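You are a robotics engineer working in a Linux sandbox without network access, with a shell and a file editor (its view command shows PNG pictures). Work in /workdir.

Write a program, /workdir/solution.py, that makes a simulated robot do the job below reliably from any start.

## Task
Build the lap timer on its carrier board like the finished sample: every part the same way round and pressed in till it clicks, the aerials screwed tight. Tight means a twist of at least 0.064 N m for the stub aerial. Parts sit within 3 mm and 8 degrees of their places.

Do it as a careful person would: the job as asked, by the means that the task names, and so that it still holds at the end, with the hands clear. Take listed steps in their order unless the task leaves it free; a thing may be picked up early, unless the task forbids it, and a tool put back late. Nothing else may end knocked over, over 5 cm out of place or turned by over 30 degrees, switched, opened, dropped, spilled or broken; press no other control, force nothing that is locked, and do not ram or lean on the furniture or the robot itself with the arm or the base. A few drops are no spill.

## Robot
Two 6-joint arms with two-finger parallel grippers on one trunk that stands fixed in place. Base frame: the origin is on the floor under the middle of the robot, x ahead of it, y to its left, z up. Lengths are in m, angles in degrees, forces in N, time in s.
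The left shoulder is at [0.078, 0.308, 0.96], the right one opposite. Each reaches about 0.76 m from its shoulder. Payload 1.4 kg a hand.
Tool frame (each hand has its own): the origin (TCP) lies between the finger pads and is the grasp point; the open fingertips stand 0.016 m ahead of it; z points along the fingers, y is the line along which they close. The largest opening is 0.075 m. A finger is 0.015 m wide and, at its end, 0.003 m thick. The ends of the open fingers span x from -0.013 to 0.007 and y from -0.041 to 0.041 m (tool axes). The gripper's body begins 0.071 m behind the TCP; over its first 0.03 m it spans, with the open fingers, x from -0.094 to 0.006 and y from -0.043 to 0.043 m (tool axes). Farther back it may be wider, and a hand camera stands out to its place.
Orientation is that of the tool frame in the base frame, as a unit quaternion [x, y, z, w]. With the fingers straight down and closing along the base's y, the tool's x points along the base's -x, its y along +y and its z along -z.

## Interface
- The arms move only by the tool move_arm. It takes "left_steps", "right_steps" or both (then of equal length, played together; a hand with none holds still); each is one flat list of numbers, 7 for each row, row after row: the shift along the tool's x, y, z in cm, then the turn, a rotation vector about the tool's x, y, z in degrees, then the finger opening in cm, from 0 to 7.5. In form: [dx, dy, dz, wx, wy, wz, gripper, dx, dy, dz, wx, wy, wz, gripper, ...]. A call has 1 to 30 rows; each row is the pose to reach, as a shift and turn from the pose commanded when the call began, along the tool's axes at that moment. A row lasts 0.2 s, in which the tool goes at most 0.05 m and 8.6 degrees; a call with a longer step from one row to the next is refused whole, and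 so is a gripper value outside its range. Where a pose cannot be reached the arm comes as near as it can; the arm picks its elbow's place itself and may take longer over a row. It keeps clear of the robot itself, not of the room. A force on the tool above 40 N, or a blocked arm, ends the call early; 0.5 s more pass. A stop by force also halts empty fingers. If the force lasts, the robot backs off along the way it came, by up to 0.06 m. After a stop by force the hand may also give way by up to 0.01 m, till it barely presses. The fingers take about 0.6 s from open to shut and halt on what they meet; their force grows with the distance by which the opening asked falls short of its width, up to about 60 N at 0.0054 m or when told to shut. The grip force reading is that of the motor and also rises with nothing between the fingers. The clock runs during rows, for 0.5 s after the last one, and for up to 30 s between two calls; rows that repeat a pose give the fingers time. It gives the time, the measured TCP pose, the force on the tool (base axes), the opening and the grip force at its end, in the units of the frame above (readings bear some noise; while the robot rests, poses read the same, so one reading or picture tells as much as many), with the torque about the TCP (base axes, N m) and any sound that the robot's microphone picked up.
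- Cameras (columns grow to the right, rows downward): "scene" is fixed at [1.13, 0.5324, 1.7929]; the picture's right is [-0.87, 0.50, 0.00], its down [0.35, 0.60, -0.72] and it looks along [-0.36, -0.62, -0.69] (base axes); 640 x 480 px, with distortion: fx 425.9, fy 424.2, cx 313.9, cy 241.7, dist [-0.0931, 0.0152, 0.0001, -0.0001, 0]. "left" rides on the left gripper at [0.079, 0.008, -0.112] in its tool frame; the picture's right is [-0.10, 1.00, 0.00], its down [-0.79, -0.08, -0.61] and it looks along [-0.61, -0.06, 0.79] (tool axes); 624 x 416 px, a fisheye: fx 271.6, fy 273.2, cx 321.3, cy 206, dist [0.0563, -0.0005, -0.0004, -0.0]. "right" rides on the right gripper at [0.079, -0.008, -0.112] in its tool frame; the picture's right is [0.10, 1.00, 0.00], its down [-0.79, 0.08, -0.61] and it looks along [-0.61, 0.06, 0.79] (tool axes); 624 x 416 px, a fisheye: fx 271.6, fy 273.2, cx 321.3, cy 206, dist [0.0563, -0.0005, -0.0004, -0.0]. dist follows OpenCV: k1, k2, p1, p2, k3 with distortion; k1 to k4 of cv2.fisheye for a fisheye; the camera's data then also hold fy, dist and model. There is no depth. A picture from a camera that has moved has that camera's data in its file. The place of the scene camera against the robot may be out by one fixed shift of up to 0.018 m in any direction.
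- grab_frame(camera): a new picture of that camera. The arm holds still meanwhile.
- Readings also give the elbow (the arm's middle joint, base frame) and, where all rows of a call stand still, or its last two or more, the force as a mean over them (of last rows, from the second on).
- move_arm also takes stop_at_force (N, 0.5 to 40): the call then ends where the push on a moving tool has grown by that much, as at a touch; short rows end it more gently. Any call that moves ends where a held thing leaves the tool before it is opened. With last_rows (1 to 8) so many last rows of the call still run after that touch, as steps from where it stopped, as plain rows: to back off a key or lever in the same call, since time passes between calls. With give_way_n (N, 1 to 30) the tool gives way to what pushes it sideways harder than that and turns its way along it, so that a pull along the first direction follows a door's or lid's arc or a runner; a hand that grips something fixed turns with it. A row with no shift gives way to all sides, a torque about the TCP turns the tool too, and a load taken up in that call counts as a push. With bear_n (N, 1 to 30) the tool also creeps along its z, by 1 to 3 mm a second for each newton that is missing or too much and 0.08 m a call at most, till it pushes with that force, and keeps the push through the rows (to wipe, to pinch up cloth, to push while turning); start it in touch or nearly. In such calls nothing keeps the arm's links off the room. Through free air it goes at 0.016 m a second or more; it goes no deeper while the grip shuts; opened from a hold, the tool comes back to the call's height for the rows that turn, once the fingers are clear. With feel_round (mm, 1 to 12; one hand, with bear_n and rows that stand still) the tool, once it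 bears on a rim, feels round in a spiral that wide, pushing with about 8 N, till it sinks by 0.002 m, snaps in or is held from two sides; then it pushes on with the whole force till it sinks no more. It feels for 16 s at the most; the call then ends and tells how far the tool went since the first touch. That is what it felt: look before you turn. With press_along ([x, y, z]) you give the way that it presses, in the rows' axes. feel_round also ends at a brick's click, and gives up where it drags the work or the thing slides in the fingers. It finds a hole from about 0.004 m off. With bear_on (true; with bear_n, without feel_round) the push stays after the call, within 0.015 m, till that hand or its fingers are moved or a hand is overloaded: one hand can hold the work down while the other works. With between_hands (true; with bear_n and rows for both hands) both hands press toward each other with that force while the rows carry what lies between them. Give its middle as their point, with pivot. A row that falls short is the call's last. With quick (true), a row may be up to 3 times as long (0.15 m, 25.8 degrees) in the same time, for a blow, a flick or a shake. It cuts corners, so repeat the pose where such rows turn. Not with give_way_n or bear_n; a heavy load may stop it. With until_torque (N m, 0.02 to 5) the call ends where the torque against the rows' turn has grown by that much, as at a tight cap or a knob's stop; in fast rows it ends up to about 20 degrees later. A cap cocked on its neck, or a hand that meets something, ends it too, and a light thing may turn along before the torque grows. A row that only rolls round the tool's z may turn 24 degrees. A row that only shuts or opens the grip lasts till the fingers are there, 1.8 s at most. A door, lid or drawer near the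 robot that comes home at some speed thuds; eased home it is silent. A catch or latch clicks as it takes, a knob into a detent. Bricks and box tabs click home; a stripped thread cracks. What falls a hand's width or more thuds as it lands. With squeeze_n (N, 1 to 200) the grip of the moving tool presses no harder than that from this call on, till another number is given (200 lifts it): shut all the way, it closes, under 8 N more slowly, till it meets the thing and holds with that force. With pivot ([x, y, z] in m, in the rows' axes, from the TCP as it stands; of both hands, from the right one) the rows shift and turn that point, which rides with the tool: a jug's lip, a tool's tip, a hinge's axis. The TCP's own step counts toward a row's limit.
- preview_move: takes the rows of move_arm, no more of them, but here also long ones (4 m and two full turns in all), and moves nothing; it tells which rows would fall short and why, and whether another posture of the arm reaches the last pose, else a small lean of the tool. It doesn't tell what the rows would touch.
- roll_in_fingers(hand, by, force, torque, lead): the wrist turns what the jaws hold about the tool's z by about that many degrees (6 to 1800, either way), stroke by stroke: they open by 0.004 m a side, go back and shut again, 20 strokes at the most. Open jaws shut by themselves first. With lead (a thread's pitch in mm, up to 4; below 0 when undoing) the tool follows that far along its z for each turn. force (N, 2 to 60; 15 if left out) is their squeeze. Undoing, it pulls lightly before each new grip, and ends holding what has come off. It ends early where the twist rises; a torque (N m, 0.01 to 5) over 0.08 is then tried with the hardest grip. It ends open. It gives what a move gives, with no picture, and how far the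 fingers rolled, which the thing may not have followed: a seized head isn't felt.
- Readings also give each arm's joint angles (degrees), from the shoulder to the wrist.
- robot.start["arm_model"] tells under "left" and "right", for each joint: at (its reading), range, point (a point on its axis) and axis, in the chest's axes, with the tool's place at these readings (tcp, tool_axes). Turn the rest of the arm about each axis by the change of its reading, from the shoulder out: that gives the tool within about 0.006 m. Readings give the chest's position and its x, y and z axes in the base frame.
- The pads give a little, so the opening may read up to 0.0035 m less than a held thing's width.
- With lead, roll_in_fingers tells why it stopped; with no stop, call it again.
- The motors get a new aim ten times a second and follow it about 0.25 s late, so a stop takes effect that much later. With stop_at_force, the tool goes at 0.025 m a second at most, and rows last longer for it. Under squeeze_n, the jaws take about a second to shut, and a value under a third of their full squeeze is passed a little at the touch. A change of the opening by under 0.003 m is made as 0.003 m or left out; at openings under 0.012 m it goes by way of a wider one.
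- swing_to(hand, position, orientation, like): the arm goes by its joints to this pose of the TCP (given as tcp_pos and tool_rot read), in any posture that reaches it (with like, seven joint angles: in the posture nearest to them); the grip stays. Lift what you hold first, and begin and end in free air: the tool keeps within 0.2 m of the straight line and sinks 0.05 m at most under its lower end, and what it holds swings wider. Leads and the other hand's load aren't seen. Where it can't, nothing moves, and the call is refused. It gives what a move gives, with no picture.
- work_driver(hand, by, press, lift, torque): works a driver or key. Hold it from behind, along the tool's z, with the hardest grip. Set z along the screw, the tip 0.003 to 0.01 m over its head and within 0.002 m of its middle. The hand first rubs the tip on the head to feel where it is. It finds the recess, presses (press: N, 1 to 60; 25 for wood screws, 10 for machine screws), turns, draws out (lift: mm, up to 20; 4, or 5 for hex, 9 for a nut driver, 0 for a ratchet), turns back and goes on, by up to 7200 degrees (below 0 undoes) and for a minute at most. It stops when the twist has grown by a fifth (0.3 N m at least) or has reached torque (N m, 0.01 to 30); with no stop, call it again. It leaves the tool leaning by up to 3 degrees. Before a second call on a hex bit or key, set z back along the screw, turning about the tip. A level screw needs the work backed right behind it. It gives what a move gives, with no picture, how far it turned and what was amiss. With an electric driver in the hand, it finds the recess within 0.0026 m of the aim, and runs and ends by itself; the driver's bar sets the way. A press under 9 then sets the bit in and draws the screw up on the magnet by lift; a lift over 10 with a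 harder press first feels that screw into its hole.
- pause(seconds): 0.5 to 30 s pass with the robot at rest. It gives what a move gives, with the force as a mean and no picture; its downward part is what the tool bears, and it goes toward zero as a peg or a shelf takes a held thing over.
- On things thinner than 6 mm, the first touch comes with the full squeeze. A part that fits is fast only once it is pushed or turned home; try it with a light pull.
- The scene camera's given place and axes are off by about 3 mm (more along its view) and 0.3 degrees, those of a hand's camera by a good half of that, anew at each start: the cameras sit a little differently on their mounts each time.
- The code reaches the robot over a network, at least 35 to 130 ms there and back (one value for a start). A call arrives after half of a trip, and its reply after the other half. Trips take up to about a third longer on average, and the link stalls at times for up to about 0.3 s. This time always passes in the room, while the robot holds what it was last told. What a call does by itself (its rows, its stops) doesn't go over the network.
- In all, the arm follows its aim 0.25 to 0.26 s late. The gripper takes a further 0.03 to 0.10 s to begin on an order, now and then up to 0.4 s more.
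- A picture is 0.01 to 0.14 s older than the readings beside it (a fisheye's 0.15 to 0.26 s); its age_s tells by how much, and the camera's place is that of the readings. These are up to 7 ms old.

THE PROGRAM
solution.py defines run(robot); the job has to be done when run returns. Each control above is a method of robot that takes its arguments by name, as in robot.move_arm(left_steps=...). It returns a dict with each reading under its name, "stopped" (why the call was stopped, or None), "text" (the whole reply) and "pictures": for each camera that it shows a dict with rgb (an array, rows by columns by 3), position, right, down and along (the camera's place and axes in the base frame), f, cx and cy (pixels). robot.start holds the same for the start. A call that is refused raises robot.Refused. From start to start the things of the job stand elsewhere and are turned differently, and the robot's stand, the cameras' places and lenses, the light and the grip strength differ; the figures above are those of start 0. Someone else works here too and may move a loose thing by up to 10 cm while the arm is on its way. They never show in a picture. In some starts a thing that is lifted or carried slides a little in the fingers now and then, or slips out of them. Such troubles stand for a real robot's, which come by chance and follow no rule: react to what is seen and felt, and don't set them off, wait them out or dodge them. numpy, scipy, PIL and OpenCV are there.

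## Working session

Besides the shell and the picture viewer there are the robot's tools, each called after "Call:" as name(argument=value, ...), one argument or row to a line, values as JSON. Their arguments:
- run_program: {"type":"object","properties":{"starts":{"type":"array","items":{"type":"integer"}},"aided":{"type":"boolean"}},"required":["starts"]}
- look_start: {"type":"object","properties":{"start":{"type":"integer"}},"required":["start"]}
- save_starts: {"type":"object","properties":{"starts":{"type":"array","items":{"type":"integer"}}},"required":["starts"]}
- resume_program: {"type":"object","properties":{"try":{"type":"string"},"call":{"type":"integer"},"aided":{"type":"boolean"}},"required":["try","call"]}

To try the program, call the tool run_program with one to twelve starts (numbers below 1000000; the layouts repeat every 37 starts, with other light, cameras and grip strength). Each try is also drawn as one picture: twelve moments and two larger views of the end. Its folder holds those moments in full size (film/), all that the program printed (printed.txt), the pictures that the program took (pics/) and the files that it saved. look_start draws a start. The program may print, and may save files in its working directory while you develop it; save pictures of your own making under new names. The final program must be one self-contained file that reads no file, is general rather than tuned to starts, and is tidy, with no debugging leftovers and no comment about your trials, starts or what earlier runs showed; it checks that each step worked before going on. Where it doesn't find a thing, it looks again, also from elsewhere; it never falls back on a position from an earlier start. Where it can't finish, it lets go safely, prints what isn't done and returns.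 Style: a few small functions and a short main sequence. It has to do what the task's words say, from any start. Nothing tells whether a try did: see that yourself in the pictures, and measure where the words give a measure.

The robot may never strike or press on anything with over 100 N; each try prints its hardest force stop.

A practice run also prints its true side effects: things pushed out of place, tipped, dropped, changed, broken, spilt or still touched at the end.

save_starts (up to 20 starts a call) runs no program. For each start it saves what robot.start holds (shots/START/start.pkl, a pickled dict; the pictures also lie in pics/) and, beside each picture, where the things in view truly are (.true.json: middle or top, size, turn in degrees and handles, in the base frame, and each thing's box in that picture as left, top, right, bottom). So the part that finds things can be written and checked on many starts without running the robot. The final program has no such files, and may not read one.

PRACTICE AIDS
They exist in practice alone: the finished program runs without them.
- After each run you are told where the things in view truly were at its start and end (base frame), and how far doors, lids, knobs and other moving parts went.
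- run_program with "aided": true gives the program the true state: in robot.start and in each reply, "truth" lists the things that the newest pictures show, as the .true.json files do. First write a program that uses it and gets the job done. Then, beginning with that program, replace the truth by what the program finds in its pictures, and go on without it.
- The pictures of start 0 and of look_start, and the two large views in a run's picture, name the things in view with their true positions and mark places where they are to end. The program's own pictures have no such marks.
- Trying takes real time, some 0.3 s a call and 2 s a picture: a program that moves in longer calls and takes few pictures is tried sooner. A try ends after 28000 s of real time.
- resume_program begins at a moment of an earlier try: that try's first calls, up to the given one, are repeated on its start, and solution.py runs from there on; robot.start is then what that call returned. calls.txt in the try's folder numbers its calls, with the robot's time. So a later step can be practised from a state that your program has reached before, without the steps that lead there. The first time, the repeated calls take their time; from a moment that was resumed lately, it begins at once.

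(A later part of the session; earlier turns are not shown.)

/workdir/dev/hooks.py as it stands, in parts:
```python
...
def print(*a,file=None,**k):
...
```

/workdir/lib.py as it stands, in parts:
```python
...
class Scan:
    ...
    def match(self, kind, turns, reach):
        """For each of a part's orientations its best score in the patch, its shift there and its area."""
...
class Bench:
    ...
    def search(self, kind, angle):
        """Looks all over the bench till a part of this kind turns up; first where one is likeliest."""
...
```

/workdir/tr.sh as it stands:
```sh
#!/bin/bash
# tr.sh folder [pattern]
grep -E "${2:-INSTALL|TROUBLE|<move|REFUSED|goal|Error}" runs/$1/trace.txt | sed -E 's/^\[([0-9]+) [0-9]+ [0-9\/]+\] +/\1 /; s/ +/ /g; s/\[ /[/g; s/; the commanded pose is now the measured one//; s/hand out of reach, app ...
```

```bash
cd /workdir; cat st3.py; ./tr.sh 028_start349 . 190 | grep -v "locate\|scan" | sed -n '/^253 /,/^325 /p'; ./tr.sh 028_start310 . 190 | grep -v "locate\|scan" | sed -n '/^31[0-9] /,/^445 /p'
```

```text
import re,glob,sys,collections
import numpy as np
np.set_printoptions(precision=1,suppress=True,linewidth=200)
V=lambda r:[np.array(x.split(),float) for x in re.findall(r'\[([^\]]*)',r)]
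out=[]
for f in sorted(glob.glob('runs/028*/trace.txt')):
    kind=None;hk=None
    for l in open(f):
        m=re.match(r'\[(\d+) (\d+) (\d+)/(\d+)\] +(.*)',l)
        if not m: continue
        n,t,w,c,r=m.groups();n=int(n)
        if r.startswith('take '): kind=r[5:].split('[')[0].strip()
        if kind!='stub aerial': continue
        if r.startswith('goal SEAT') and 'None' not in r: p,y=map(int,re.search(r"p(-?\d+) y(-?\d+)",r).groups())
        elif r.startswith('HOOKED'): hk=V(r);nh=n;post=None
        elif r.startswith('AT ') and hk is not None and n==nh+1: post=V(r)
        elif hk is not None and (r.startswith(('SCREWED','TROUBLE')) or (r.startswith('FREE') and n==nh+3)):
            out.append((r[:4],f.split('start')[1].split('/')[0],nh,n-nh,p,y,hk[1],hk[2][:3],None if post is None else post[0][:5],None if post is None else post[1][:3]));hk=None
for o in sorted(out,key=lambda o:o[0]): print(*o)
253 INSTALL stub aerial [58. -27. 5.9]
255 take stub aerial [-12.4 161.3 4.9] yaw 111 tilt 90 q0.70 left p-35 y111 l0 cost 17.2
257 lower 12 0 [1. 1.2 -0.8] lag [-1.3 7.2 -12.3 8.8 -0.5 -2.4]
259 lower 26 0 [-1.3 -0.8 -2.3] lag [-0.7 2.5 3.4 -5.7 -0.9 -0.6]
260 lower 26 0 [0.1 0.3 -3. ] lag [-1. 9.7 -4.3 -1.3 -0.5 -2.9]
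263 FREE True 7.6
265 taken w11.2 slip [2.4 -0. -2.6 0.1 0. 0.1]
265 goal SEAT ('p55 y15 l0', 'slack 13')
267 lower 12 0 [0.6 -0.5 0.6] lag [0.8 2.2 -5. 2.8 2.9 -0.1]
268 AT [-1.7 2.6 6.2 1.8 -7.9 -0.2] raw [-1. 2.8 6.3 1.9 -8. -0.1] slip [2.4 0.1 -2.7 0.1 0.2 0.1] m0.88 
269 lower 8 1 [-0.3 0.9 -0.8] lag [0.8 2.2 -5. 2.8 2.9 -0.1]
271 ON [1. 0.3 3.9 1.3 -8.4 -0. ] raw [1.9 0.4 3.9 1.2 -9.1 -0.1] slip [2.2 0.2 -2.8 -0.1 0.8 0.4] m0.88 want z5.1
274 lower 8 1 [-1.5 -0.4 0.5] lag [0.8 2.2 -5. 2.8 2.9 -0.1]
275 HOOKED [2. 0.4] [0. 0.] [-1.7 0. 1.6 0.1 0.4 -0.1]
276 AT [1. 0.1 2.1 0.2 0. 1. ] raw [1.4 0.3 2. 0.5 0.1 1. ] slip [2.1 0.3 -3. 0.1 0.8 0.2] m0.91 
316 ABANDON w0.0 [44.8 -31.4 55.1]
319 TROUBLE the hand does not hold the stub aerial squarely 
321 BLOCKER stub aerial [54.2 -28.9 12.3] yaw 0 tilt 90 q0.70 29.996161031723023
323 CARRIER [8.8 -1.2 0. 0. 0. -0.2]
325 TROUBLE the stub aerial is not where it was 
310 lower 26 0 [0.5 0.8 0.4] lag [-2.8 -9.7 10.9 -6. -0.7 -5.7]
313 FREE True 7.2
315 taken w11.3 slip [-0.9 -0.1 0. -0.2 0.7 -0.1]
315 goal SEAT ('p60 y1 l0', 'slack 1')
317 lower 12 0 [2.1 0.9 3.3] lag [-2.6 -0.6 -6.6 6.2 -4.4 1.3]
318 AT [-1.2 0.1 4.4 0.3 -8.6 -0.2] raw [-0.9 0.1 4.4 0.4 -8.9 -0.2] slip [-0.8 -0.1 0.1 -0.1 1. -0.1] m0.88 
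319 lower 8 1 [0.3 0.1 -0. ] lag [-2.6 -0.6 -6.6 6.2 -4.4 1.3]
321 ON [0.8 1.5 4.4 -0.4 -8.2 0.3] raw [0.1 1.5 4.3 -0.4 -8.4 0.3] slip [-0.5 -0. -0.6 -0.1 1.2 -0.1] m0.89 want z5.1
324 lower 8 1 [-0.6 0.4 0.3] lag [-2.6 -0.6 -6.6 6.2 -4.4 1.3]
325 HOOKED [2. -0.1] [0. -0.] [-3.4 1.1 0.9 0.5 0.7 -0.2]
326 AT [-1.1 -1.2 4.7 0.1 -0.2 -0.2] raw [-1.6 -1.2 4.7 -0. -0.5 -0.1] slip [-0.7 0. -0.5 -0.1 1.5 -0. ] m0.90 
328 FREE True 6.2
330 lower 12 0 [1.9 1.5 5.8] lag [0. 0. 0. 0. 0. 0.]
331 AT [-2. 0.4 5.6 -0.2 -8.1 0.1] raw [-2.3 0.5 5.5 -0.2 -8. 0.2] slip [-0.7 -0. -0.4 -0.1 1.4 -0. ] m0.89 
332 lower 8 1 [0.7 0.4 0.7] lag [0. 0. 0. 0. 0. 0.]
334 ON [1.3 2.6 4.7 0. -8.3 0.6] raw [0.4 2.6 4.6 0. -8.4 0.6] slip [-0.6 -0. -0.8 -0. 1.5 -0. ] m0.89 want z5.1
337 lower 8 1 [-0.6 0.9 1. ] lag [0. 0. 0. 0. 0. 0.]
338 HOOKED [2. -0.1] [2. -0.1] [-2.7 -0.1 -2.7 0.3 0.2 -0.4]
339 AT [2. -0.3 2.1 -0.2 -0.7 -0.2] raw [1.6 -0.2 2.1 -0.2 -0.7 -0.2] slip [-1. -0. -0.9 -0. 1.5 -0.1] m0.89 
439 ABANDON w0.0 [48. -19. 47.1]
442 TROUBLE the hand does not hold the stub aerial squarely 
444 BLOCKER stub aerial [58.2 -18.5 6.4] yaw 0 tilt 90 q0.69 51.37395107746124
446 CARRIER [-7.5 0.7 0. 0. 0. 2.7]
448 CARRIER [-17.7 4.5 0. 0. 0. -1.8]
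448 TROUBLE the stub aerial is not where it was 
450 take stub aerial [16.9 243.8 4.4] yaw -86 tilt 91 q0.82 left p45 y4 l1 cost 34.7
452 lower 12 0 [1.4 1. 0.5] lag [-2.9 2.8 -7.3 4.9 -7.4 -2.3]
454 lower 26 0 [0.4 -0. -1.4] lag [-2.6 5.6 -9.1 4.3 -6. -1. ]
457 FREE True 5.3
459 taken w49.0 slip [-0.3 0.2 -0.5 0. 0.9 -0.2]
459 goal stage (array([-135. , -24. , -5.2]), 'p30 y-0 l-0', 'slack 28')
461 lower 12 0 [1. 1.3 4.2] lag [-2.2 -5.9 1.5 1.4 -2.8 -6.5]
462 lower 16 1 [-1. -0. -8.4] lag [-2.2 -5.9 1.5 1.4 -2.8 -6.5]
468 take stub aerial [-130.6 -48.6 -5. ] yaw -91 tilt 90 q0.75 right p-30 y-91 l0 cost 19.3
470 lower 12 0 [1.1 -0.8 -0.5] lag [-1.3 3. -4.9 3.7 -0.4 -0.1]
472 lower 26 0 [-0.6 0.1 -0.8] lag [-1.1 2.1 -0.3 -1.2 -0.9 1.1]
475 FREE True 8.5
477 taken w11.3 slip [-0.1 -0.1 -1.6 -0.1 0.9 -0.1]
477 goal SEAT ('p60 y43 l0', 'slack 11')
479 lower 12 0 [-2.5 4.5 -1.2] lag [1.9 3. -3.5 1.8 -9.2 3.9]
480 AT [5.9 -9.5 11. 5.3 -5.8 -0.9] raw [5.9 -9.4 11. 5.4 -5.5 -1.1] slip [-0.1 -0.4 -1.7 -0.2 0.7 -0.4] m0.65 
481 lower 8 1 [-4.9 6.6 -5.5] lag [1.9 3. -3.5 1.8 -9.2 3.9]
483 ON [9.1 -9.1 1.6 4.8 -4.8 -1.6] raw [6.2 -12.1 1.3 4.7 -4.4 -1.6] slip [2.1 -0.9 -5.6 -0.1 0.3 -0.7] m0.65 want z5.1
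486 lower 8 1 [1.6 0.5 1.5] lag [1.9 3. -3.5 1.8 -9.2 3.9]
487 HOOKED [1.3 1.5] [0. 0.] [-6. -7.6 -9.7 -1.5 2.1 -0.8]
488 AT [-4.6 -7.8 -6.2 -1.9 1.5 -0.9] raw [-6.2 -9.8 -6. -2.5 1.5 -0.9] slip [2.3 -0.7 -5.2 -0.3 -0.1 -0.4] m0.85 
490 FREE True 8.0
492 lower 12 0 [-2.8 4.9 -2.1] lag [2.5 3.7 -1.7 -1.9 -9.3 1.4]
493 AT [4.5 -7.8 11.8 4.8 -4.9 -1.3] raw [2.3 -10.1 11.4 4.3 -4.1 -1.4] slip [2.3 -0.7 -5. -0.4 -1.1 -0.6] m0.71 
494 lower 8 1 [-3.4 4.5 -2.5] lag [2.5 3.7 -1.7 -1.9 -9.3 1.4]
496 ON [-0.3 -8.4 -5.3 4.9 -4.4 -0.6] raw [-1.3 -9.6 -5.5 5. -4.5 -0.7] slip [2.1 -0.7 -4.7 -0.5 -0.9 -0.7] m0.76 want z5.1
499 lower 8 1 [2.9 2.9 6.1] lag [2.5 3.7 -1.7 -1.9 -9.3 1.4]
500 HOOKED [1.3 1.5] [1.3 1.5] [-6.9 -8.2 -9.3 -1.5 2.7 -0.9]
501 AT [-5.1 -7.5 -6.2 -1.2 1.4 -1. ] raw [-5. -7.6 -6.1 -0.9 0.4 -1. ] slip [2. -0.7 -4.4 -0.7 -0. -0.3] m0.86 
503 FREE True 9.0
505 lower 12 0 [-4.1 6.1 -1.1] lag [0. 0. 0. 0. 0. 0.]
506 AT [6.5 -8.4 10.5 5.4 -5.8 -1.3] raw [5.3 -9.7 10.3 5.3 -5.7 -1.4] slip [1.7 -0.8 -4.3 -0.9 -0.2 -0.4] m0.68 
507 lower 8 1 [-4. 6.1 -2.3] lag [0. 0. 0. 0. 0. 0.]
509 ON [-0.9 -9.1 -5.4 5. -4.4 -1. ] raw [-1.9 -10.1 -5.6 5.1 -4.5 -1.1] slip [1.4 -0.9 -4. -1. -0. -0.4] m0.77 want z5.1
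512 lower 8 1 [1.4 2.4 2.3] lag [0. 0. 0. 0. 0. 0.]
513 HOOKED [1.3 1.5] [-1.3 -1.5] [-6.8 -8.8 -9.7 -1.2 1.6 -0.6]
514 AT [-5.2 -7.8 -6.1 -0.7 0.5 -0.7] raw [-4.9 -7.6 -6.1 -0.3 -0.2 -0.8] slip [1.4 -0.9 -3.7 -1.1 0.8 -0.3] m0.85 
516 FREE True 6.9
518 lower 12 0 [-3.7 5.9 -2.6] lag [0. 0. 0. 0. 0. 0.]
519 AT [6.4 -8.6 12.6 5.5 -6.2 -1.4] raw [5.5 -9.6 12.5 5.4 -6.2 -1.5] slip [1. -0.9 -3.7 -1.3 0.7 -0.4] m0.68 
520 lower 8 1 [-4.3 6.2 -3.6] lag [0. 0. 0. 0. 0. 0.]
522 ON [-1.5 -9. -5.8 4.6 -4.1 -1.1] raw [-2.2 -9.8 -5.8 4.7 -4.4 -1.2] slip [0.8 -1. -3.5 -1.4 1. -0.3] m0.78 want z5.1
525 lower 8 1 [2.4 3.2 5.8] lag [0. 0. 0. 0. 0. 0.]
526 HOOKED [1.3 1.5] [0. 0.] [-7.1 -9.3 -9.8 -1.6 2.3 -1. ]
527 AT [-5.7 -8.9 -6. -1.1 1.2 -1.1] raw [-5.5 -8.8 -6. -0.7 0.6 -1.2] slip [0.8 -1.1 -3.2 -1.5 1.6 -0.2] m0.85 
529 FREE True 7.1
529 ABANDON w11.3 [22.8 -42.7 49.1]
531 FREE True 3.2
531 goal stage (array([-44.5, -365.3, 0.8]), 'p-30 y-120 l0', 'slack 17')
533 lower 12 0 [-0.2 -0.3 0.9] lag [-0.5 -1.2 0.4 1.2 -0.5 1.2]
534 lower 16 1 [-0. -0.5 -1. ] lag [-0.5 -1.2 0.4 1.2 -0.5 1.2]
537 TROUBLE the aerial did not go onto its stud 
539 take stub aerial [-57.1 -386.4 0.3] yaw -121 tilt 89 q0.74 right p-29 y-121 l0 cost 18.9
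541 lower 12 0 [-0.7 0.6 0.7] lag [0.1 -3.2 5.1 -3.2 -1. -1.7]
543 lower 26 0 [0.9 -1.3 -0.3] lag [-1.3 2.2 -4.8 4.6 -2.6 -1.9]
546 FREE True 8.2
548 taken w11.3 slip [0.1 -0.1 -1. 0.1 0.2 -0.1]
548 goal SEAT ('p60 y43 l0', 'slack 11')
550 lower 12 0 [-2.3 4.7 -1.2] lag [2.9 2.8 -1.9 -1. -6. 1.8]
551 AT [5.3 -9.8 11.3 5.5 -5.5 -0.8] raw [5.3 -9.6 11.3 5.5 -5. -1. ] slip [0.4 -0.3 -1. 0.1 -0.1 -0.4] m0.67 
552 lower 8 1 [-7.7 6.2 -5.1] lag [2.9 2.8 -1.9 -1. -6. 1.8]
554 ON [10.5 -9.1 1.7 4.2 -5.1 -2. ] raw [7. -13. 1.2 3.6 -4.8 -2.1] slip [3. -0.9 -5.6 -0.1 -0.7 -0.3] m0.67 want z5.1
557 lower 8 1 [1.2 -0.2 2.3] lag [2.9 2.8 -1.9 -1. -6. 1.8]
558 HOOKED [1.3 1.5] [0. 0.] [-7. -5.5 -2.9 -0.7 2.3 -0.3]
559 AT [-5.7 -5.7 0.6 -0.6 2. -0.3] raw [-7. -7.2 0.7 -0.7 2.1 -0.4] slip [3.1 -0.3 -5.3 -0.2 -0.8 -0.4] m0.87 
664 ABANDON w8.8 [26.4 -34. 58.6]
666 <move_arm> {'stopped': 'stopped in row 3 (right hand): the held thing left the tool'}
667 FREE True 10.3
667 goal stage (array([-43.5, -364.3, 0.8]), 'p-29 y-120 l0', 'slack 17')
669 lower 12 0 [-0.5 -1.1 -0.2] lag [-2. 1.1 -0.7 1.5 -2.5 -0. ]
670 lower 16 1 [0.5 0.2 1.8] lag [-2. 1.1 -0.7 1.5 -2.5 -0. ]
673 TROUBLE the hand does not hold the stub aerial squarely 
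677 TROUBLE the stub aerial is not where it was 
680 BLOCKER menu knob [-160.9 156.1 -3.7] yaw -23 tilt 1 q0.50 69.54290175437927
682 take menu knob [-159.8 155. -4.1] yaw -25 tilt 1 q0.32 left p9 y-25 l0 cost 8.9
684 lower 12 0 [1.7 4.9 2.7] lag [-7.4 -1.8 -3.5 4.8 -4.1 -9.7]
686 lower 26 0 [1.1 -1. 0.9] lag [-7.7 -0.6 -8.1 7.3 -7.1 -9.5]
689 FREE True 6.5
691 taken w18.9 slip [2.6 -0.6 0. -1.6 0.4 -9.4]
691 goal stage (array([-105. , 280. , -1.5]), 'p10 y10 l-0', 'slack 19')
693 lower 12 0 [2.7 3.6 2.8] lag [-5.2 6.6 -15. 12.2 -4.3 -5.3]
694 lower 16 1 [2. 0.2 -2.9] lag [-5.2 6.6 -15. 12.2 -4.3 -5.3]
699 take stub aerial [-121.5 137.7 -5.4] yaw -13 tilt 91 q0.62 left p-0 y77 l1 cost 36.9
701 lower 12 0 [2.1 3.8 3.2] lag [-6.5 1.1 -8.9 5.8 -4.7 -9.1]
703 lower 26 0 [0.2 0.6 0.8] lag [-7.1 0.3 -9.2 6.6 -4.4 -10.4]
706 FREE True 5.7
708 taken w49.3 slip [2.6 -0.2 1.8 -0.1 -0.1 0.2]
708 goal stage (array([-130.5, 135.7, -5.2]), 'p-0 y-30 l-0', 'slack 8')
710 lower 12 0 [2.8 2.5 4. ] lag [-4.2 2.6 -14.9 10.7 -2. -5.8]
711 lower 16 1 [-1.3 0.6 -4.1] lag [-4.2 2.6 -14.9 10.7 -2. -5.8]
716 take stub aerial [-143.2 114.9 -5.1] yaw -121 tilt 90 q0.81 left p20 y59 l-0 cost 30.8
718 lower 12 0 [1.5 3.1 4.8] lag [-5.2 -6.6 0.3 1.3 -3. -7.4]
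720 lower 26 0 [-0.4 1.7 -1.5] lag [-7.1 -7.5 5.9 -4.4 -3.5 -11.4]
723 FREE True 5.3
725 taken w11.3 slip [2.6 -0.1 -1.5 0. -0.4 -0.2]
725 goal stage (array([-115.3, -59.5, -5.2]), 'p20 y-30 l0', 'slack 20')
727 lower 12 0 [2.6 3.3 3.5] lag [-5.7 -5.4 2.6 -0.3 -5.4 -8.1]
728 lower 16 1 [-1.8 0.5 -6.3] lag [-5.7 -5.4 2.6 -0.3 -5.4 -8.1]
731 INSTALL stub aerial [58. 27. 5.9]
734 take stub aerial [-138.7 -45.6 -4.9] yaw 150 tilt 90 q0.76 right p25 y-30 l0 cost 28.1
736 lower 12 0 [1.2 -1.5 -0.1] lag [-3.1 -0.4 0.6 -0.9 -3.6 -1.1]
738 lower 26 0 [0.6 -0.5 -1. ] lag [-3.5 4.9 -7.4 4.1 -2. -1.8]
741 FREE True 8.3
743 taken w11.3 slip [0.7 -0.3 -1.2 -0. -0.5 -0. ]
743 goal stage (array([-115.3, -34.5, -5.2]), 'p25 y30 l0', 'slack 35')
745 lower 12 0 [1.7 1.2 0.8] lag [0.2 5.3 -12.4 8.8 1.2 2.6]
746 lower 16 1 [-1.1 -1.2 -6.6] lag [0.2 5.3 -12.4 8.8 1.2 2.6]
752 take stub aerial [-136.5 -50.4 -5.1] yaw -151 tilt 90 q0.76 left p-30 y-151 l0 cost 25.5
754 lower 12 0 [0.6 2.6 1.9] lag [-2.7 -11.1 15. -12. -0.8 -7.1]
756 lower 26 0 [-1. 3.7 -3.9] lag [-5. -11. 15. -14.3 -2.5 -8.8]
757 lower 26 0 [-2.6 2.2 -3. ] lag [-4.7 -12.4 15. -15. -3.5 -6.6]
760 FREE True 6.0
762 taken w11.3 slip [1. -0.2 -2.9 0. 0.7 -0.3]
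762 goal SEAT ('p60 y13 l0', 'slack 13')
764 lower 12 0 [2.4 3.3 4.3] lag [-4.2 -4.5 1.4 -2.2 -3.5 -2.8]
765 AT [-2.4 -2.3 4.9 2.2 -8.4 -0.9] raw [-1.5 -2.1 4.9 2.3 -8.8 -0.8] slip [0.9 -0. -2.9 0.1 1.1 -0.3] m0.87 
766 lower 8 1 [-0.1 -0.3 0.1] lag [-4.2 -4.5 1.4 -2.2 -3.5 -2.8]
768 ON [0.3 2.6 5.1 2.3 -8.4 0.7] raw [1.1 2.8 5.2 2.5 -8.7 0.8] slip [0.9 0. -2.9 0.1 1.4 -0.3] m0.87 want z5.1
```

```bash
cd /workdir; for f in runs/028*/trace.txt; do grep -B1 SCREWED $f | grep -v '^--' | sed -E 's/^\[([0-9]+) [0-9]+ [0-9\/]+\] +/\1 /; s/ +/ /g; s/.*stopped in (row [0-9]+).*/\1/' | paste - - | sed "s/^/$(echo $f | cut -d/ -f2 | cut -c10-) /" | cut -c1-150; done; ls runs/028_start38 runs/028_start153; grep -i "aerial" runs/028_start153/printed.txt | head -20
```

```text
114 row 7	314 SCREWED True [ 4.2 3.5 4.8 0.9 -0.9 -20.9] (array([ 58.8, -31. , 29.4]), -160.0, 0)
114 row 2	425 SCREWED True [-0.4 -0. -1.8 0.3 -0.6 -0.5] (array([58.9, 21. , 29.4]), -163.0, 0)
114 row 2	547 SCREWED True [ 1.7 1.8 5.4 0.2 -0.6 -0.5] (array([ 56.7, -87. , 29.4]), -16.0, 0)
114 row 3	657 SCREWED True [ 1.3 3. 4.6 0. -0.8 -1. ] (array([59. , 75. , 29.4]), -165.0, 0)
153 row 2	309 SCREWED True [ 1.9 1.8 5.2 0.1 -0.4 -1.4] (array([ 60.4, -23.3, 29.4]), -88.0, 0)
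153 row 3	419 SCREWED True [ 1.3 2. 3.4 0.2 -0.6 -1.3] (array([59. , 30.6, 29.4]), -132.0, 0)
153 row 2	541 SCREWED True [ 0.9 0.9 5. -0.1 -0.5 -0.5] (array([ 60.8, -77.3, 29.4]), 78.0, 0)
153 row 3	663 SCREWED True [ 0.9 1.3 4.4 0.3 -0.5 -0.8] (array([59.5, 84.7, 29.4]), -162.0, 0)
191 row 3	310 SCREWED True [-0.1 1.1 4.2 0.5 0.3 -1.5] (array([ 61.4, -25.4, 29.4]), -126.0, 0)
191 row 2	432 SCREWED True [ 0.5 2.1 3.7 0.2 -0.4 -1. ] (array([60.4, 28.6, 29.4]), -117.0, 0)
191 row 2	541 SCREWED True [ 0.9 0.8 3.6 -0.4 -0.4 -0.6] (array([ 59.4, -80.4, 29.4]), -164.0, 0)
191 row 3	751 SCREWED True [-1.2 1.3 1.5 -0.1 0.2 -0.9] (array([60.4, 82.6, 29.4]), 17.0, 0)
231 row 2	482 SCREWED True [-4.3 0.6 0.9 -0. 0.5 -0.7] (array([ 63.2, -29.6, 29.4]), -75.0, 0)
231 row 3	658 SCREWED True [-1. -0.1 4.2 -0.1 -0.4 -1.1] (array([63.1, 26.4, 29.4]), -105.0, 0)
231 row 3	769 SCREWED True [-4.4 1.3 4.7 0.3 0.6 -3.4] (array([ 57.3, -84.6, 29.4]), -63.0, 0)
269 row 3	399 SCREWED True [-1. -0.6 -0.1 -0.2 0.6 -8. ] (array([ 53. , -11.6, 29.4]), 15.0, 0)
269 row 3	607 SCREWED True [ 0.9 1.9 1.8 0.2 0.3 -6.8] (array([50.1, 42.4, 29.4]), -149.0, 0)
269 row 3	756 SCREWED True [-0.6 1.1 3.6 0.3 -0.3 -1.2] (array([ 49.9, -66.6, 29.4]), -102.0, 0)
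37 row 2	221 SCREWED True [ 0.3 2.8 4.3 0.3 -0.2 -0.2] (array([ 65.8, -37.4, 29.4]), -121.0, 0)
37 row 3	352 SCREWED True [-0. 1.6 5.9 0.3 0.1 -2.5] (array([65.6, 15.6, 29.4]), 119.0, 0)
37 row 2	476 SCREWED True [ 0.2 4.2 2. 0.3 -0.5 -0.9] (array([ 61. , -92.4, 29.4]), -90.0, 0)
37 row 3	901 SCREWED True [-10. -0.4 0.9 -0.2 0.8 -1.8] (array([58.5, 73.7, 29.4]), -7.0, 0)
38 row 3	297 SCREWED True [-0.9 2. 5.6 0.4 -0. -1.1] (array([ 59.7, -34.3, 29.4]), -107.0, 0)
38 row 2	407 SCREWED True [ 0.8 0.5 0.9 0.3 -0.2 -0.6] (array([61.1, 17.7, 29.4]), -134.0, 0)
38 row 2	517 SCREWED True [ 1.5 5. 5.9 0.8 -0.5 -0.7] (array([ 56.4, -90.3, 29.4]), -119.0, 0)
38 row 2	627 SCREWED True [-1.1 4.4 0.9 0.2 0.3 -0.4] (array([59.4, 73.7, 29.4]), -88.0, 0)
393 row 4	395 SCREWED True [-0.1 -1.2 1.5 0.5 -0.6 -9.8] (array([ 58. , -25.5, 29.4]), -133.0, 0)
393 row 3	594 SCREWED True [-0.6 1.7 6.6 0.3 -0.7 -1.2] (array([53.9, 28.5, 29.4]), 63.0, 0)
393 row 6	734 SCREWED True [ 2.4 1.3 5. 0.5 -0.7 -17.8] (array([ 55.1, -80.5, 29.4]), -117.0, 0)
393 row 3	873 SCREWED True [ 3.8 1. 3.1 0.1 -0.7 -0.3] (array([50.7, 80.5, 29.4]), 63.0, 0)
434 row 2	289 SCREWED True [ 0.7 1.5 4. 0.2 -0.3 -0.8] (array([ 52.2, -34.8, 29.4]), -164.0, 0)
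434 row 3	399 SCREWED True [ 1.1 0.6 3.2 0. -0.1 -1.9] (array([51.9, 18.2, 29.4]), -92.0, 0)
434 row 2	509 SCREWED True [ 0.7 0.6 3. 0.2 -0.2 -0.6] (array([ 45.5, -91.8, 29.4]), 12.0, 0)
76 row 2	483 SCREWED True [-0.9 1.5 3.9 0.1 0.2 -0.3] (array([ 63.6, -19.5, 29.4]), -57.0, 0)
76 row 2	594 SCREWED True [-1.4 2.4 3.5 0.3 0.3 -0.9] (array([61.6, 35.5, 29.4]), -60.0, 0)
76 row 2	703 SCREWED True [-0.8 1.3 2.8 0.1 -0.4 -0.8] (array([ 62.5, -73.5, 29.4]), -9.0, 0)
76 row 3	819 SCREWED True [ 0.4 2.3 5.2 0.1 -0.7 -0.7] (array([58.7, 89.5, 29.4]), -119.0, 0)
runs/028_start153:
calls.txt
film
film.png
log.pkl
pics
printed.txt
solution.py
trace.txt

runs/028_start38:
pics
printed.txt
solution.py
trace.txt
```

```bash
cd /workdir; cat dev/x4.py dev/x5.py; cat runs/026_start0/printed.txt | tail -30 | cut -c1-200; grep -v "locate" runs/026_start0/trace.txt | cut -c1-200 | tail -32
```

```text
def which(robot):
    import glob
    for f in glob.glob('/workdir/shots/*/start.pkl'):
        if pickle.load(open(f,'rb'))['right_tcp_pos']==robot.start['right_tcp_pos']: return int(f.split('/')[-2])
    return 0
def main(robot):
    import re
    START=which(robot);b=Bench(Rig(robot));arm=b.rig.arms[1];b.rig.calibrate(arm);b.update()
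    OPT={14:[{},dict(give_way_n=30)],10:[dict(until_torque=5),dict(quick=True)],7:[dict(stop_at_force=40),dict(bear_n=1)],0:[dict(steps=6),dict(bear_n=20)]}[START]
    point=np.array([-58.,67.,1.8])
    for opt in OPT:
        for pitch in (12,30,50):
            hand=pointing(point,-10,pitch)@at(z=-16);hand=at(z=2.5*np.sin(np.radians(pitch))*2)@hand
            if arm.slack(hand)<2: say('skip',pitch);continue
            arm.opening=0;arm.hover(at(z=8)@hand);arm.lower(hand,8,True);q0=arm.joints
            o=dict(opt);steps=o.pop('steps',1)
            path=np.array([arm.pushing(hand,point,-F*UP,longest=260) for F in np.linspace(0,32 if 'bear_n' not in o or o['bear_n']==1 else 16,25)])
            if 'bear_n' in o:
                o['press_along']=(-forward(arm.side,arm.aim)[2,:3]).tolist()
            rows=np.vstack([path,path[-1],path[-1],path[-1]]);done=0
            for chunk in np.array_split(rows,steps):
                arm.send(chunk,**o)
                if arm.stopped: break
                done+=len(chunk)
            m=re.search(r'row (\d+)',str(arm.stopped));k=done+int(m.group(1))-1 if m else len(rows)-1
            g=gap(forward(arm.side,q0),forward(arm.side,rows[k]))
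            say('TRY',opt,'p',pitch,str(arm.stopped)[:70],'F%.1f'%(min(k,24)/24*32),'dq',rows[k]-q0,'lag %.0f mm %.1f deg'%(norm(g[:3]),norm(g[3:])),'force',arm.force,'moved',arm.joints-q0)
            if 'bear_n' in o: say(PX[0].last['text'][:300]);arm.renew()
            arm.play(arm.joints,25,rest=0);arm.lift(20)
def main(robot):
    b=Bench(Rig(robot));rig=b.rig;rig.skyline[:]=100
    right,left=rig.arms;left.park();arm=right;rng=np.random.default_rng(0);out=[]
    while len(out)<260:
        y,yaw,pitch,z=rng.uniform(-350,250),rng.uniform(-180,180),rng.choice([-40,-30,-10,0,20,40,55]),rng.choice([770,770,850])
        poses=pointing((np.linspace(470,240,24),y,z),yaw,pitch)
        ok=arm.slack(rig.base@poses)>1
        if ok.sum()<5: continue
        poses=poses[ok];q=inverse(arm.side,poses)[0]
        rows=np.vstack([np.linspace(arm.aim,q[0],7)[1:-1],q])
        steps=gap(forward(arm.side,arm.aim),forward(arm.side,rows));steps=np.c_[steps[:,:3]/10,steps[:,3:],np.full(len(rows),3.)]
        try: r=robot.preview_move(right_steps=steps.ravel().tolist())
        except robot.Refused: continue
        out.append((poses,q,r['text']))
    pickle.dump(out,open('prev.pkl','wb'))
left_tool_rot: [0.113, 0.986, -0.027, 0.119]
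left_contact_force: [-3.7, 1.5, 23.7]
left_mean force: [-2.06, 1.17, 23.85]
left_ft_torque: [0.22, 0.16, 0.04]
left_grip_width: 0.0
left_grip_force: 45.9
left_joint angles: [28.7, 54.9, 0.0, 67.7, 43.6, 92
[51 84 126/5]    lower 12 0 [ 0.4  0.1 -0.8] lag [-0.3  0.9  1.1 -3.3 -0.  -0.7] F [-0.9  0.6  1. ]
[52 86 129/5]    lower 8 1 [-0.7  0.  -2.1] lag [-0.3  0.9  1.1 -3.3 -0.  -0.7] F [ 1.1 -0.5  2.1]
[53 92 139/5] TRY {'bear_n': 20} p 30 False F32.0 dq [-0.   5.5  3.3  7.6 -1.7 -0.1] lag 97 mm 16.4 deg force [-3.1  0.7 23.6] moved [ 0.2  1.2 -0.8  0.8  0.3 -0.5]
[53 92 139/5] time: 92.4
left_tcp_pos: [0.4791, 0.0628, 0.7895]
left_tool_rot: [0.113, 0.955, -0.031, 0.273]
left_contact_force: [-3.1, 0.7, 23.6]
left_mean force: [-3.88, 1.14, 24.17]
left_ft_torque: [0.27, 0.22, -0.02]
left_grip_width: 0.0
left_grip_force: 45.6
left_joint angles: [31.4, 39.8, 0.0, 99.0, 10.5, 9
[58 99 147/5]    lower 12 0 [ 1.7 -0.   1.1] lag [-1.5  0.2 -6.2  7.8 -1.   0.1] F [ 0.7  0.3 -0.1]
[59 100 151/5]    lower 8 1 [-2.6  1.8 -3.8] lag [-1.5  0.2 -6.2  7.8 -1.   0.1] F [-0.3  0.2  3.2]
[60 107 161/5] TRY {'bear_n': 20} p 50 False F32.0 dq [-0.   5.4  3.7 14.5 -2.8  0.1] lag 131 mm 23.7 deg force [-10.4   0.7  26.4] moved [ 1.5  3.3 -0.7 -3.5 -1.1  0.4]
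[60 107 161/5] time: 106.8
left_tcp_pos: [0.4709, 0.0463, 0.7855]
left_tool_rot: [0.111, 0.884, -0.071, 0.449]
left_contact_force: [-10.4, 0.7, 26.4]
left_mean force: [-9.88, 0.91, 26.02]
left_ft_torque: [0.22, -0.03, 0.14]
left_grip_width: 0.0
left_grip_force: 45.8
left_joint angles: [35.9, 36.6, 0.0, 122.8, -31.
[63 110 165/5] END
```

```bash
cd /workdir; export OMP_NUM_THREADS=1 OPENBLAS_NUM_THREADS=1; python st2.py | cut -c1-120 | head -70; python st.py 28 video power display proc logger | awk '{print}' | cut -c1-100 | grep "x" | head -40
```

```text
p slip0 slipAT slipON want-raw want-est feltz feltx felty hookz
fuse 10 
 mean [30.5 -0.7 -0.8  0.2  1.2  0.3  0.9  1.8  0.2  4.3] 
 sd   [29.5  1.   1.   1.2  0.7  0.3  0.8  2.2  1.   0.8]
buzzer 10 
 mean [32.   0.1  0.8  1.9  1.6  1.   1.   1.2 -0.5  0.6] 
 sd   [11.2  0.8  1.1  2.   1.5  1.6  0.8  1.2  0.7  0.9]
video receiver 35 
 mean [21.1  0.   0.2  1.2  0.5  0.1  0.8  0.9 -0.   4.3] 
 sd   [11.7  0.8  0.8  1.1  0.7  0.1  0.4  0.7  0.7  0.7]
[[25.  -0.   1.2  0.9 -0.7 -0.1  1.2  1.6  1.   4.9]
 [20.  -0.1  0.4  1.5 -0.4  0.1  0.4  1.8  0.2  4.3]
 [20.   1.1  1.2  1.8 -0.3  0.1  1.1  0.1  0.4  3.8]
 [20.  -0.1 -0.2 -0.1 -0.1  0.   0.8  0.5  1.5  4.6]
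 [10.  -0.5 -0.6  0.1  0.   0.1  1.3  1.3 -0.1  4.6]
 [40.   0.   0.1  0.6  0.   0.2  1.1  1.6  0.   3.3]
 [50.  -0.4 -0.4  0.3  0.2  0.1  0.7  0.6 -0.2  4.1]
 [10.  -0.6 -0.2  0.8  0.3  0.1  0.1  1.1 -0.8  5. ]
 [15.  -0.2  0.8  0.7  0.5  0.   0.8  0.8 -0.2  4.9]
 [20.  -0.7 -0.7  0.1  0.6  0.1  1.   0.6 -0.4  4.4]
 [20.   0.4  0.3  1.5  0.6  0.2  0.5  0.8 -0.5  4.4]
 [30.  -0.7 -0.7  0.8  0.7  0.2  1.5  0.2 -0.2  3.7]
 [20.   0.3  0.1  3.   0.9  0.2  1.2 -0.2  0.9  4.7]
 [25.  -0.7 -0.7  0.5  1.   0.1  0.7  0.6 -1.2  3.6]
 [30.  -0.8 -0.7  1.4  1.1  0.2  0.9  1.1 -0.8  3.5]
 [20.   0.2  0.1  1.6  1.2  0.2  0.6  1.2  0.7  5.4]
 [ 5.   2.   2.   3.9  1.6  0.2  0.8  0.5  0.1  4.9]
 [ 5.   1.1  1.1  3.5  2.2  0.3  1.7  0.   0.4  5.3]]
[0.1 0.8]
power module 7 
 mean [10.7 -0.6 -0.6  1.5  1.5  0.2  0.8  1.  -0.2  4.8] 
 sd   [4.2 0.6 0.6 0.6 1.1 0.1 0.5 0.4 0.5 0.6]
display 6 
 mean [15.   0.1 -0.6  2.1  2.6  1.5 -0.1 -0.7 -0.2  3.4] 
 sd   [11.5  0.9  1.8  1.4  3.9  2.7  1.2  1.9  1.2  1.2]
processor 5 
 mean [20.   0.1  0.4  1.4  0.5  0.2  0.9  0.7 -0.5  4.5] 
 sd   [16.7  1.3  1.4  1.7  0.4  0.1  0.6  0.5  0.6  0.6]
logger 1 
 mean [ 0.   0.9  0.6  2.6  1.8  0.2  0.8  0.4 -0.1  5.4] 
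 sd   [0. 0. 0. 0. 0. 0. 0. 0. 0. 0.]
   028.231@936 20 -2 w22.9  z2.2 h7x7 z2.3 h4!
   028.38@692 15 -1 w22.9  z0.6 h7x8 z0.9 h5!
   028.434@756 15 -1 w23.1  z0.7 h6x7 z0.9 h7x8 z0.7 h5!
   028.434@881 10 -1 w22.7  z1.0 h1x3x3x3 z1.0 h7x8
   028.434@1036 45 1 w22.7  z2.4 h4x6 z2.0 h4x5 z2.2 h6x5 z2.3 h4x5
   028.114@672 25 0 w22.8  z1.2 h6x7 z0.9 h5!
   028.114@883 15 -90 w24.8  z2.9 h6x6 z4.1 h7x8 z3.5 h5x6 z4.0 h6x7
   028.37@1248 -15 -89 w24.9  z-0.5 h2x4 z2.2 h3x-1x-1x-1
   028.37@1209 20 1 w38.9  z1.1 h1x2
   028.114@959 10 0 w38.9  z3.3 h7x7 z-0.6 h1!!
   028.114@1000 30 90 w46.8  z-0.1 h5x8!
   028.191@935 30 90 w46.9  z1.2 h6x6 z2.8 h5!
   028.153@930 0 -90 w23.0  z3.5 h6x7
   028.153@966 0 90 w23.0  z3.3 h6x1x1x1x0
   028.191@995 0 -90 w22.8  z1.6 h5x6 z2.4 h6x6 z1.9 h5x6 z2.8 h6x6
   028.76@1076 0 90 w22.9  z1.5 h6x5 z1.2 h6x7 z1.4 h6x7 z1.2 h4x4
   028.231@1121 5 -92 w22.6  z0.4 h4x3x3 z0.2 h6x2x2
```

```bash
cd /workdir; cat > st4.py <<'E'
import re,glob,sys,collections
import numpy as np
np.set_printoptions(precision=1,suppress=True,linewidth=200)
R=collections.defaultdict(list)
V=lambda r:[np.array(x.split(),float) for x in re.findall(r'\[([^\]]*)',r)]
for f in sorted(glob.glob('runs/%03d*/trace.txt'%int(sys.argv[1]))):
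    hk=None
    for l in open(f):
        m=re.match(r'\[(\d+) (\d+) (\d+)/(\d+)\] +(.*)',l)
        if not m: continue
        n,t,w,c,r=m.groups()
        if r.startswith('take '): kind=r[5:].split('[')[0].strip()
        elif r.startswith('goal SEAT') and 'None' not in r: p,y=map(int,re.search(r"p(-?\d+) y(-?\d+)",r).groups())
        elif r.startswith('HOOKED'): hk=V(r)
        elif r.startswith('PUSH') and hk is not None and ('True' in r or ' 28 ' in r):
            R[kind,'True' in r].append([p,y,*hk[0],*hk[1],*hk[2][:3],*V(r)[0][:3]]);hk=None
for k,v in sorted(R.items()):
    if any(a in k[0] for a in sys.argv[2:]):
        v=np.array(v);print(k,len(v));print(v[np.lexsort((v[:,3],v[:,2]))])
E
python st4.py 28 video power proc fuse
```

```text
('fuse', False) 4
[[45.   0.  -1.  -1.   0.  -0.   1.1 -0.3  3.   3.2  0.4  4.1]
 [45.   0.  -1.  -1.  -2.   0.1  0.  -0.6  5.6  2.2  0.8  7.7]
 [45.   0.  -1.  -1.   0.  -0.   2.  -0.4  3.6  4.3  0.8  3.2]
 [45.   0.  -1.   1.   2.  -0.1  2.2 -0.6  4.7  3.8  0.4  5.1]]
('fuse', True) 10
[[  0.   90.   -1.   -1.    0.    0.    0.2   2.6   5.1   0.1   0.7   1. ]
 [  0.   90.   -1.   -1.    0.    0.    0.1   1.5   5.4   0.5   1.5   2.1]
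 [  0.   90.   -1.   -1.    0.    0.    0.2   2.1   5.5   0.2   0.6   0.8]
 [ 50.    0.   -1.   -1.    0.   -0.    3.4  -1.5   4.9   7.5  -1.3   1.4]
 [-20.   90.   -1.   -1.    0.    0.   -0.3   1.4   4.1   0.4   0.4   2.2]
 [ 55.    0.    1.   -1.    0.    0.   -1.9  -0.1   3.4   0.2  -1.1   0.6]
 [ 55.    0.    1.   -1.    0.    0.    0.3   0.2   3.2   1.7  -0.4   0. ]
 [ 55.    0.    1.    1.    0.   -0.   -0.6   0.    3.3   1.6   2.1  -0.2]
 [ 55.    0.    1.    1.    0.   -0.    0.3  -0.6   4.4   2.1  -0.2   0.4]
 [ 55.    0.    1.    1.    0.    0.    1.3   1.7   4.    3.5   0.1   1.2]]
('power module', True) 7
[[15.   0.  -1.  -1.   0.  -0.   0.4  0.2  5.1  0.3 -0.6  1.6]
 [10.   0.  -1.  -1.   0.  -0.   1.4  1.1  5.9  1.1  0.3  1.2]
 [15.   0.  -1.  -1.   0.  -0.   0.8 -0.1  5.   1.7  0.4  1.1]
 [15.   1.  -1.  -1.   0.   0.  -0.5  1.3  4.5  1.2 -0.3  1. ]
 [ 5.  -1.   1.  -1.   0.   0.   0.5 -0.6  4.7  0.9 -0.7  0.3]
 [10.  -2.   1.   1.   0.   0.   0.5 -0.3  3.7  0.7  0.2  0.1]
 [ 5.   0.   1.   1.   0.   0.   0.4 -0.5  4.5  0.9 -0.7  0.6]]
('processor', False) 2
[[30.  90.  -1.  -1.  -0.   0.   3.5  0.3  5.3  3.4  1.9  7.9]
 [30.  90.  -1.  -1.  -0.   0.  -0.2  1.7  5.7  2.   2.9  6.4]]
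('processor', True) 4
[[ 30.   90.   -1.    1.   -0.1   2.    0.2  -2.6   4.6   0.5  -1.7   2.1]
 [ 40.  -90.    1.    1.   -0.   -0.    0.5   0.8   5.1   1.3  -0.4   1. ]
 [  0.  -92.    1.    1.   -0.   -0.    0.8   0.7   3.9   0.8   0.    0.7]
 [  0.    0.    1.    1.    0.    0.    1.7   0.3   3.7   1.   -0.3   0.3]]
('video receiver', False) 11
[[20.  -2.  -1.  -1.   0.  -0.   2.2  1.8  7.2  2.6  2.   7.2]
 [15.  -1.  -1.  -1.   0.   0.   0.6  0.5  6.6  1.2  1.4  7.5]
 [15.  -1.  -1.  -1.   0.  -0.   0.2  3.   6.2  1.5  2.6  7.4]
 [10.  -1.  -1.  -1.   0.  -0.   6.   2.4  0.7  5.9  4.4  2.6]
 [10.  -1.  -1.  -1.   0.  -0.   2.1  7.8  7.2  3.1  6.8  7.5]
 [45.   1.  -1.  -1.   0.  -0.   4.   8.9  3.9  5.1  7.3  5.3]
 [15.  -1.  -1.   1.   2.  -0.2  1.3 -2.5  6.8  3.1 -1.2  7.5]
 [45.   1.  -1.   1.  -2.   0.1  0.1  5.3  6.2  5.3  4.3  5.1]
 [45.   1.   1.  -1.   2.  -0.1  5.1  7.   4.1  6.1  7.3  5.4]
 [25.   0.   1.   1.   0.  -0.   6.   2.2  6.2  6.6  2.3  6.6]
 [45.   1.   1.   1.   0.  -0.   4.1  8.1  4.2  5.2  7.6  5.6]]
('video receiver', True) 35
[[25.   0.  -1.  -1.   2.  -0.1  1.2  1.3  4.9  1.6  1.   1.2]
 [10.   0.  -1.  -1.   0.  -0.   0.7  1.2  5.5  0.4  0.   0.8]
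 [ 5.   0.  -1.  -1.   0.  -0.   0.4  0.6  5.3  0.   0.4  1.7]
 [45.   0.  -1.  -1.   0.   0.  -1.  -1.8  2.4 -0.1 -1.7 -0.4]
 [10.   0.  -1.  -1.   0.  -0.   1.1  0.2  5.1  1.6 -0.4  0.9]
 [20.   0.  -1.  -1.   0.  -0.   1.5  1.   5.4  1.3 -0.5  0.6]
 [ 5.   0.  -1.  -1.   0.  -0.   0.3  0.7  4.9  0.5  0.1  0.8]
 [20.   0.  -1.  -1.   0.  -0.   0.7  1.1  5.4  1.2  0.7  0.6]
 [10.   0.  -1.  -1.   0.  -0.   1.7  1.   5.   1.1 -0.8  0.1]
 [25.   0.  -1.  -1.   0.   0.   0.2 -1.8  3.5  0.3 -0.   0.6]
 [10.   0.  -1.  -1.   0.  -0.   0.2  0.8  4.8  1.1  0.7  1.2]
 [ 5.   0.  -1.  -1.   0.  -0.   1.6  0.8  5.2  1.5 -0.2  0.8]
 [20.  -2.  -1.  -1.   0.   0.   0.6 -1.   4.4  0.6 -0.4  1. ]
 [40.   0.  -1.  -1.   0.   0.   0.  -0.2  3.3  1.6  0.   1.1]
 [35.   0.  -1.  -1.   0.   0.   0.3 -0.2  3.6  0.8  0.3  0.2]
 [30.   1.  -1.  -1.   0.   0.   1.1 -0.6  3.8  1.   0.2  0.2]
 [20.   1.  -1.  -1.   0.  -0.  -0.1  0.1  3.8  0.1  0.4  1.1]
 [30.  -1.  -1.  -1.   0.   0.   1.1 -0.8  3.8  2.3 -0.1  0.5]
 [20.  -1.  -1.  -1.   0.  -0.  -0.2  1.   4.6  0.5  1.5  0.8]
 [40.   2.  -1.  -1.   0.   0.   1.1 -0.1  4.1  2.6 -0.7  1.8]
 [15.  -1.  -1.  -1.  -2.   0.2  0.7  0.7  4.9  0.8 -0.2  0.8]
 [10.  -1.  -1.  -1.   0.  -0.   1.2  1.5  4.6  1.3 -0.1  1.3]
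 [20.  -1.  -1.  -1.   0.  -0.   1.1  0.8  4.4  0.8 -0.5  0.5]
 [ 0.   0.  -1.  -1.   0.   0.   1.1 -0.5  3.8  1.8 -0.9  1. ]
 [20.   0.  -1.  -1.   0.   0.   0.1 -0.9  5.   0.3  0.6  1.1]
 [20.   0.  -1.  -1.   0.   0.   1.8 -0.9  4.3  1.8  0.2  0.4]
 [15.  -1.  -1.   1.   2.   0.1  1.3 -0.9  4.7  1.2 -0.2  0.9]
 [10.   0.  -1.   1.   0.   0.   1.5 -1.3  3.7  1.5 -0.1  1. ]
 [30.   0.   1.  -1.   0.   0.  -0.1 -0.6  3.5  1.1 -0.8  0.9]
 [20.  -2.   1.  -1.   2.  -0.1 -0.2  0.2  3.9  0.4  0.3  0.7]
 [50.   0.   1.  -1.   0.   0.   0.8 -1.8  4.1  0.6 -0.2  0.7]
 [25.   1.   1.  -1.   0.   0.  -0.5 -2.3  3.6  0.6 -1.2  0.7]
 [20.  -2.   1.   1.   0.  -0.  -0.7  1.8  4.7 -0.2  0.9  1.2]
 [30.   1.   1.   1.   0.  -0.  -0.7  0.9  3.1  0.4  1.4  0.7]
 [30.  -1.   1.   1.   0.  -0.  -0.7 -0.   3.7  0.2 -0.2  1.5]]
```

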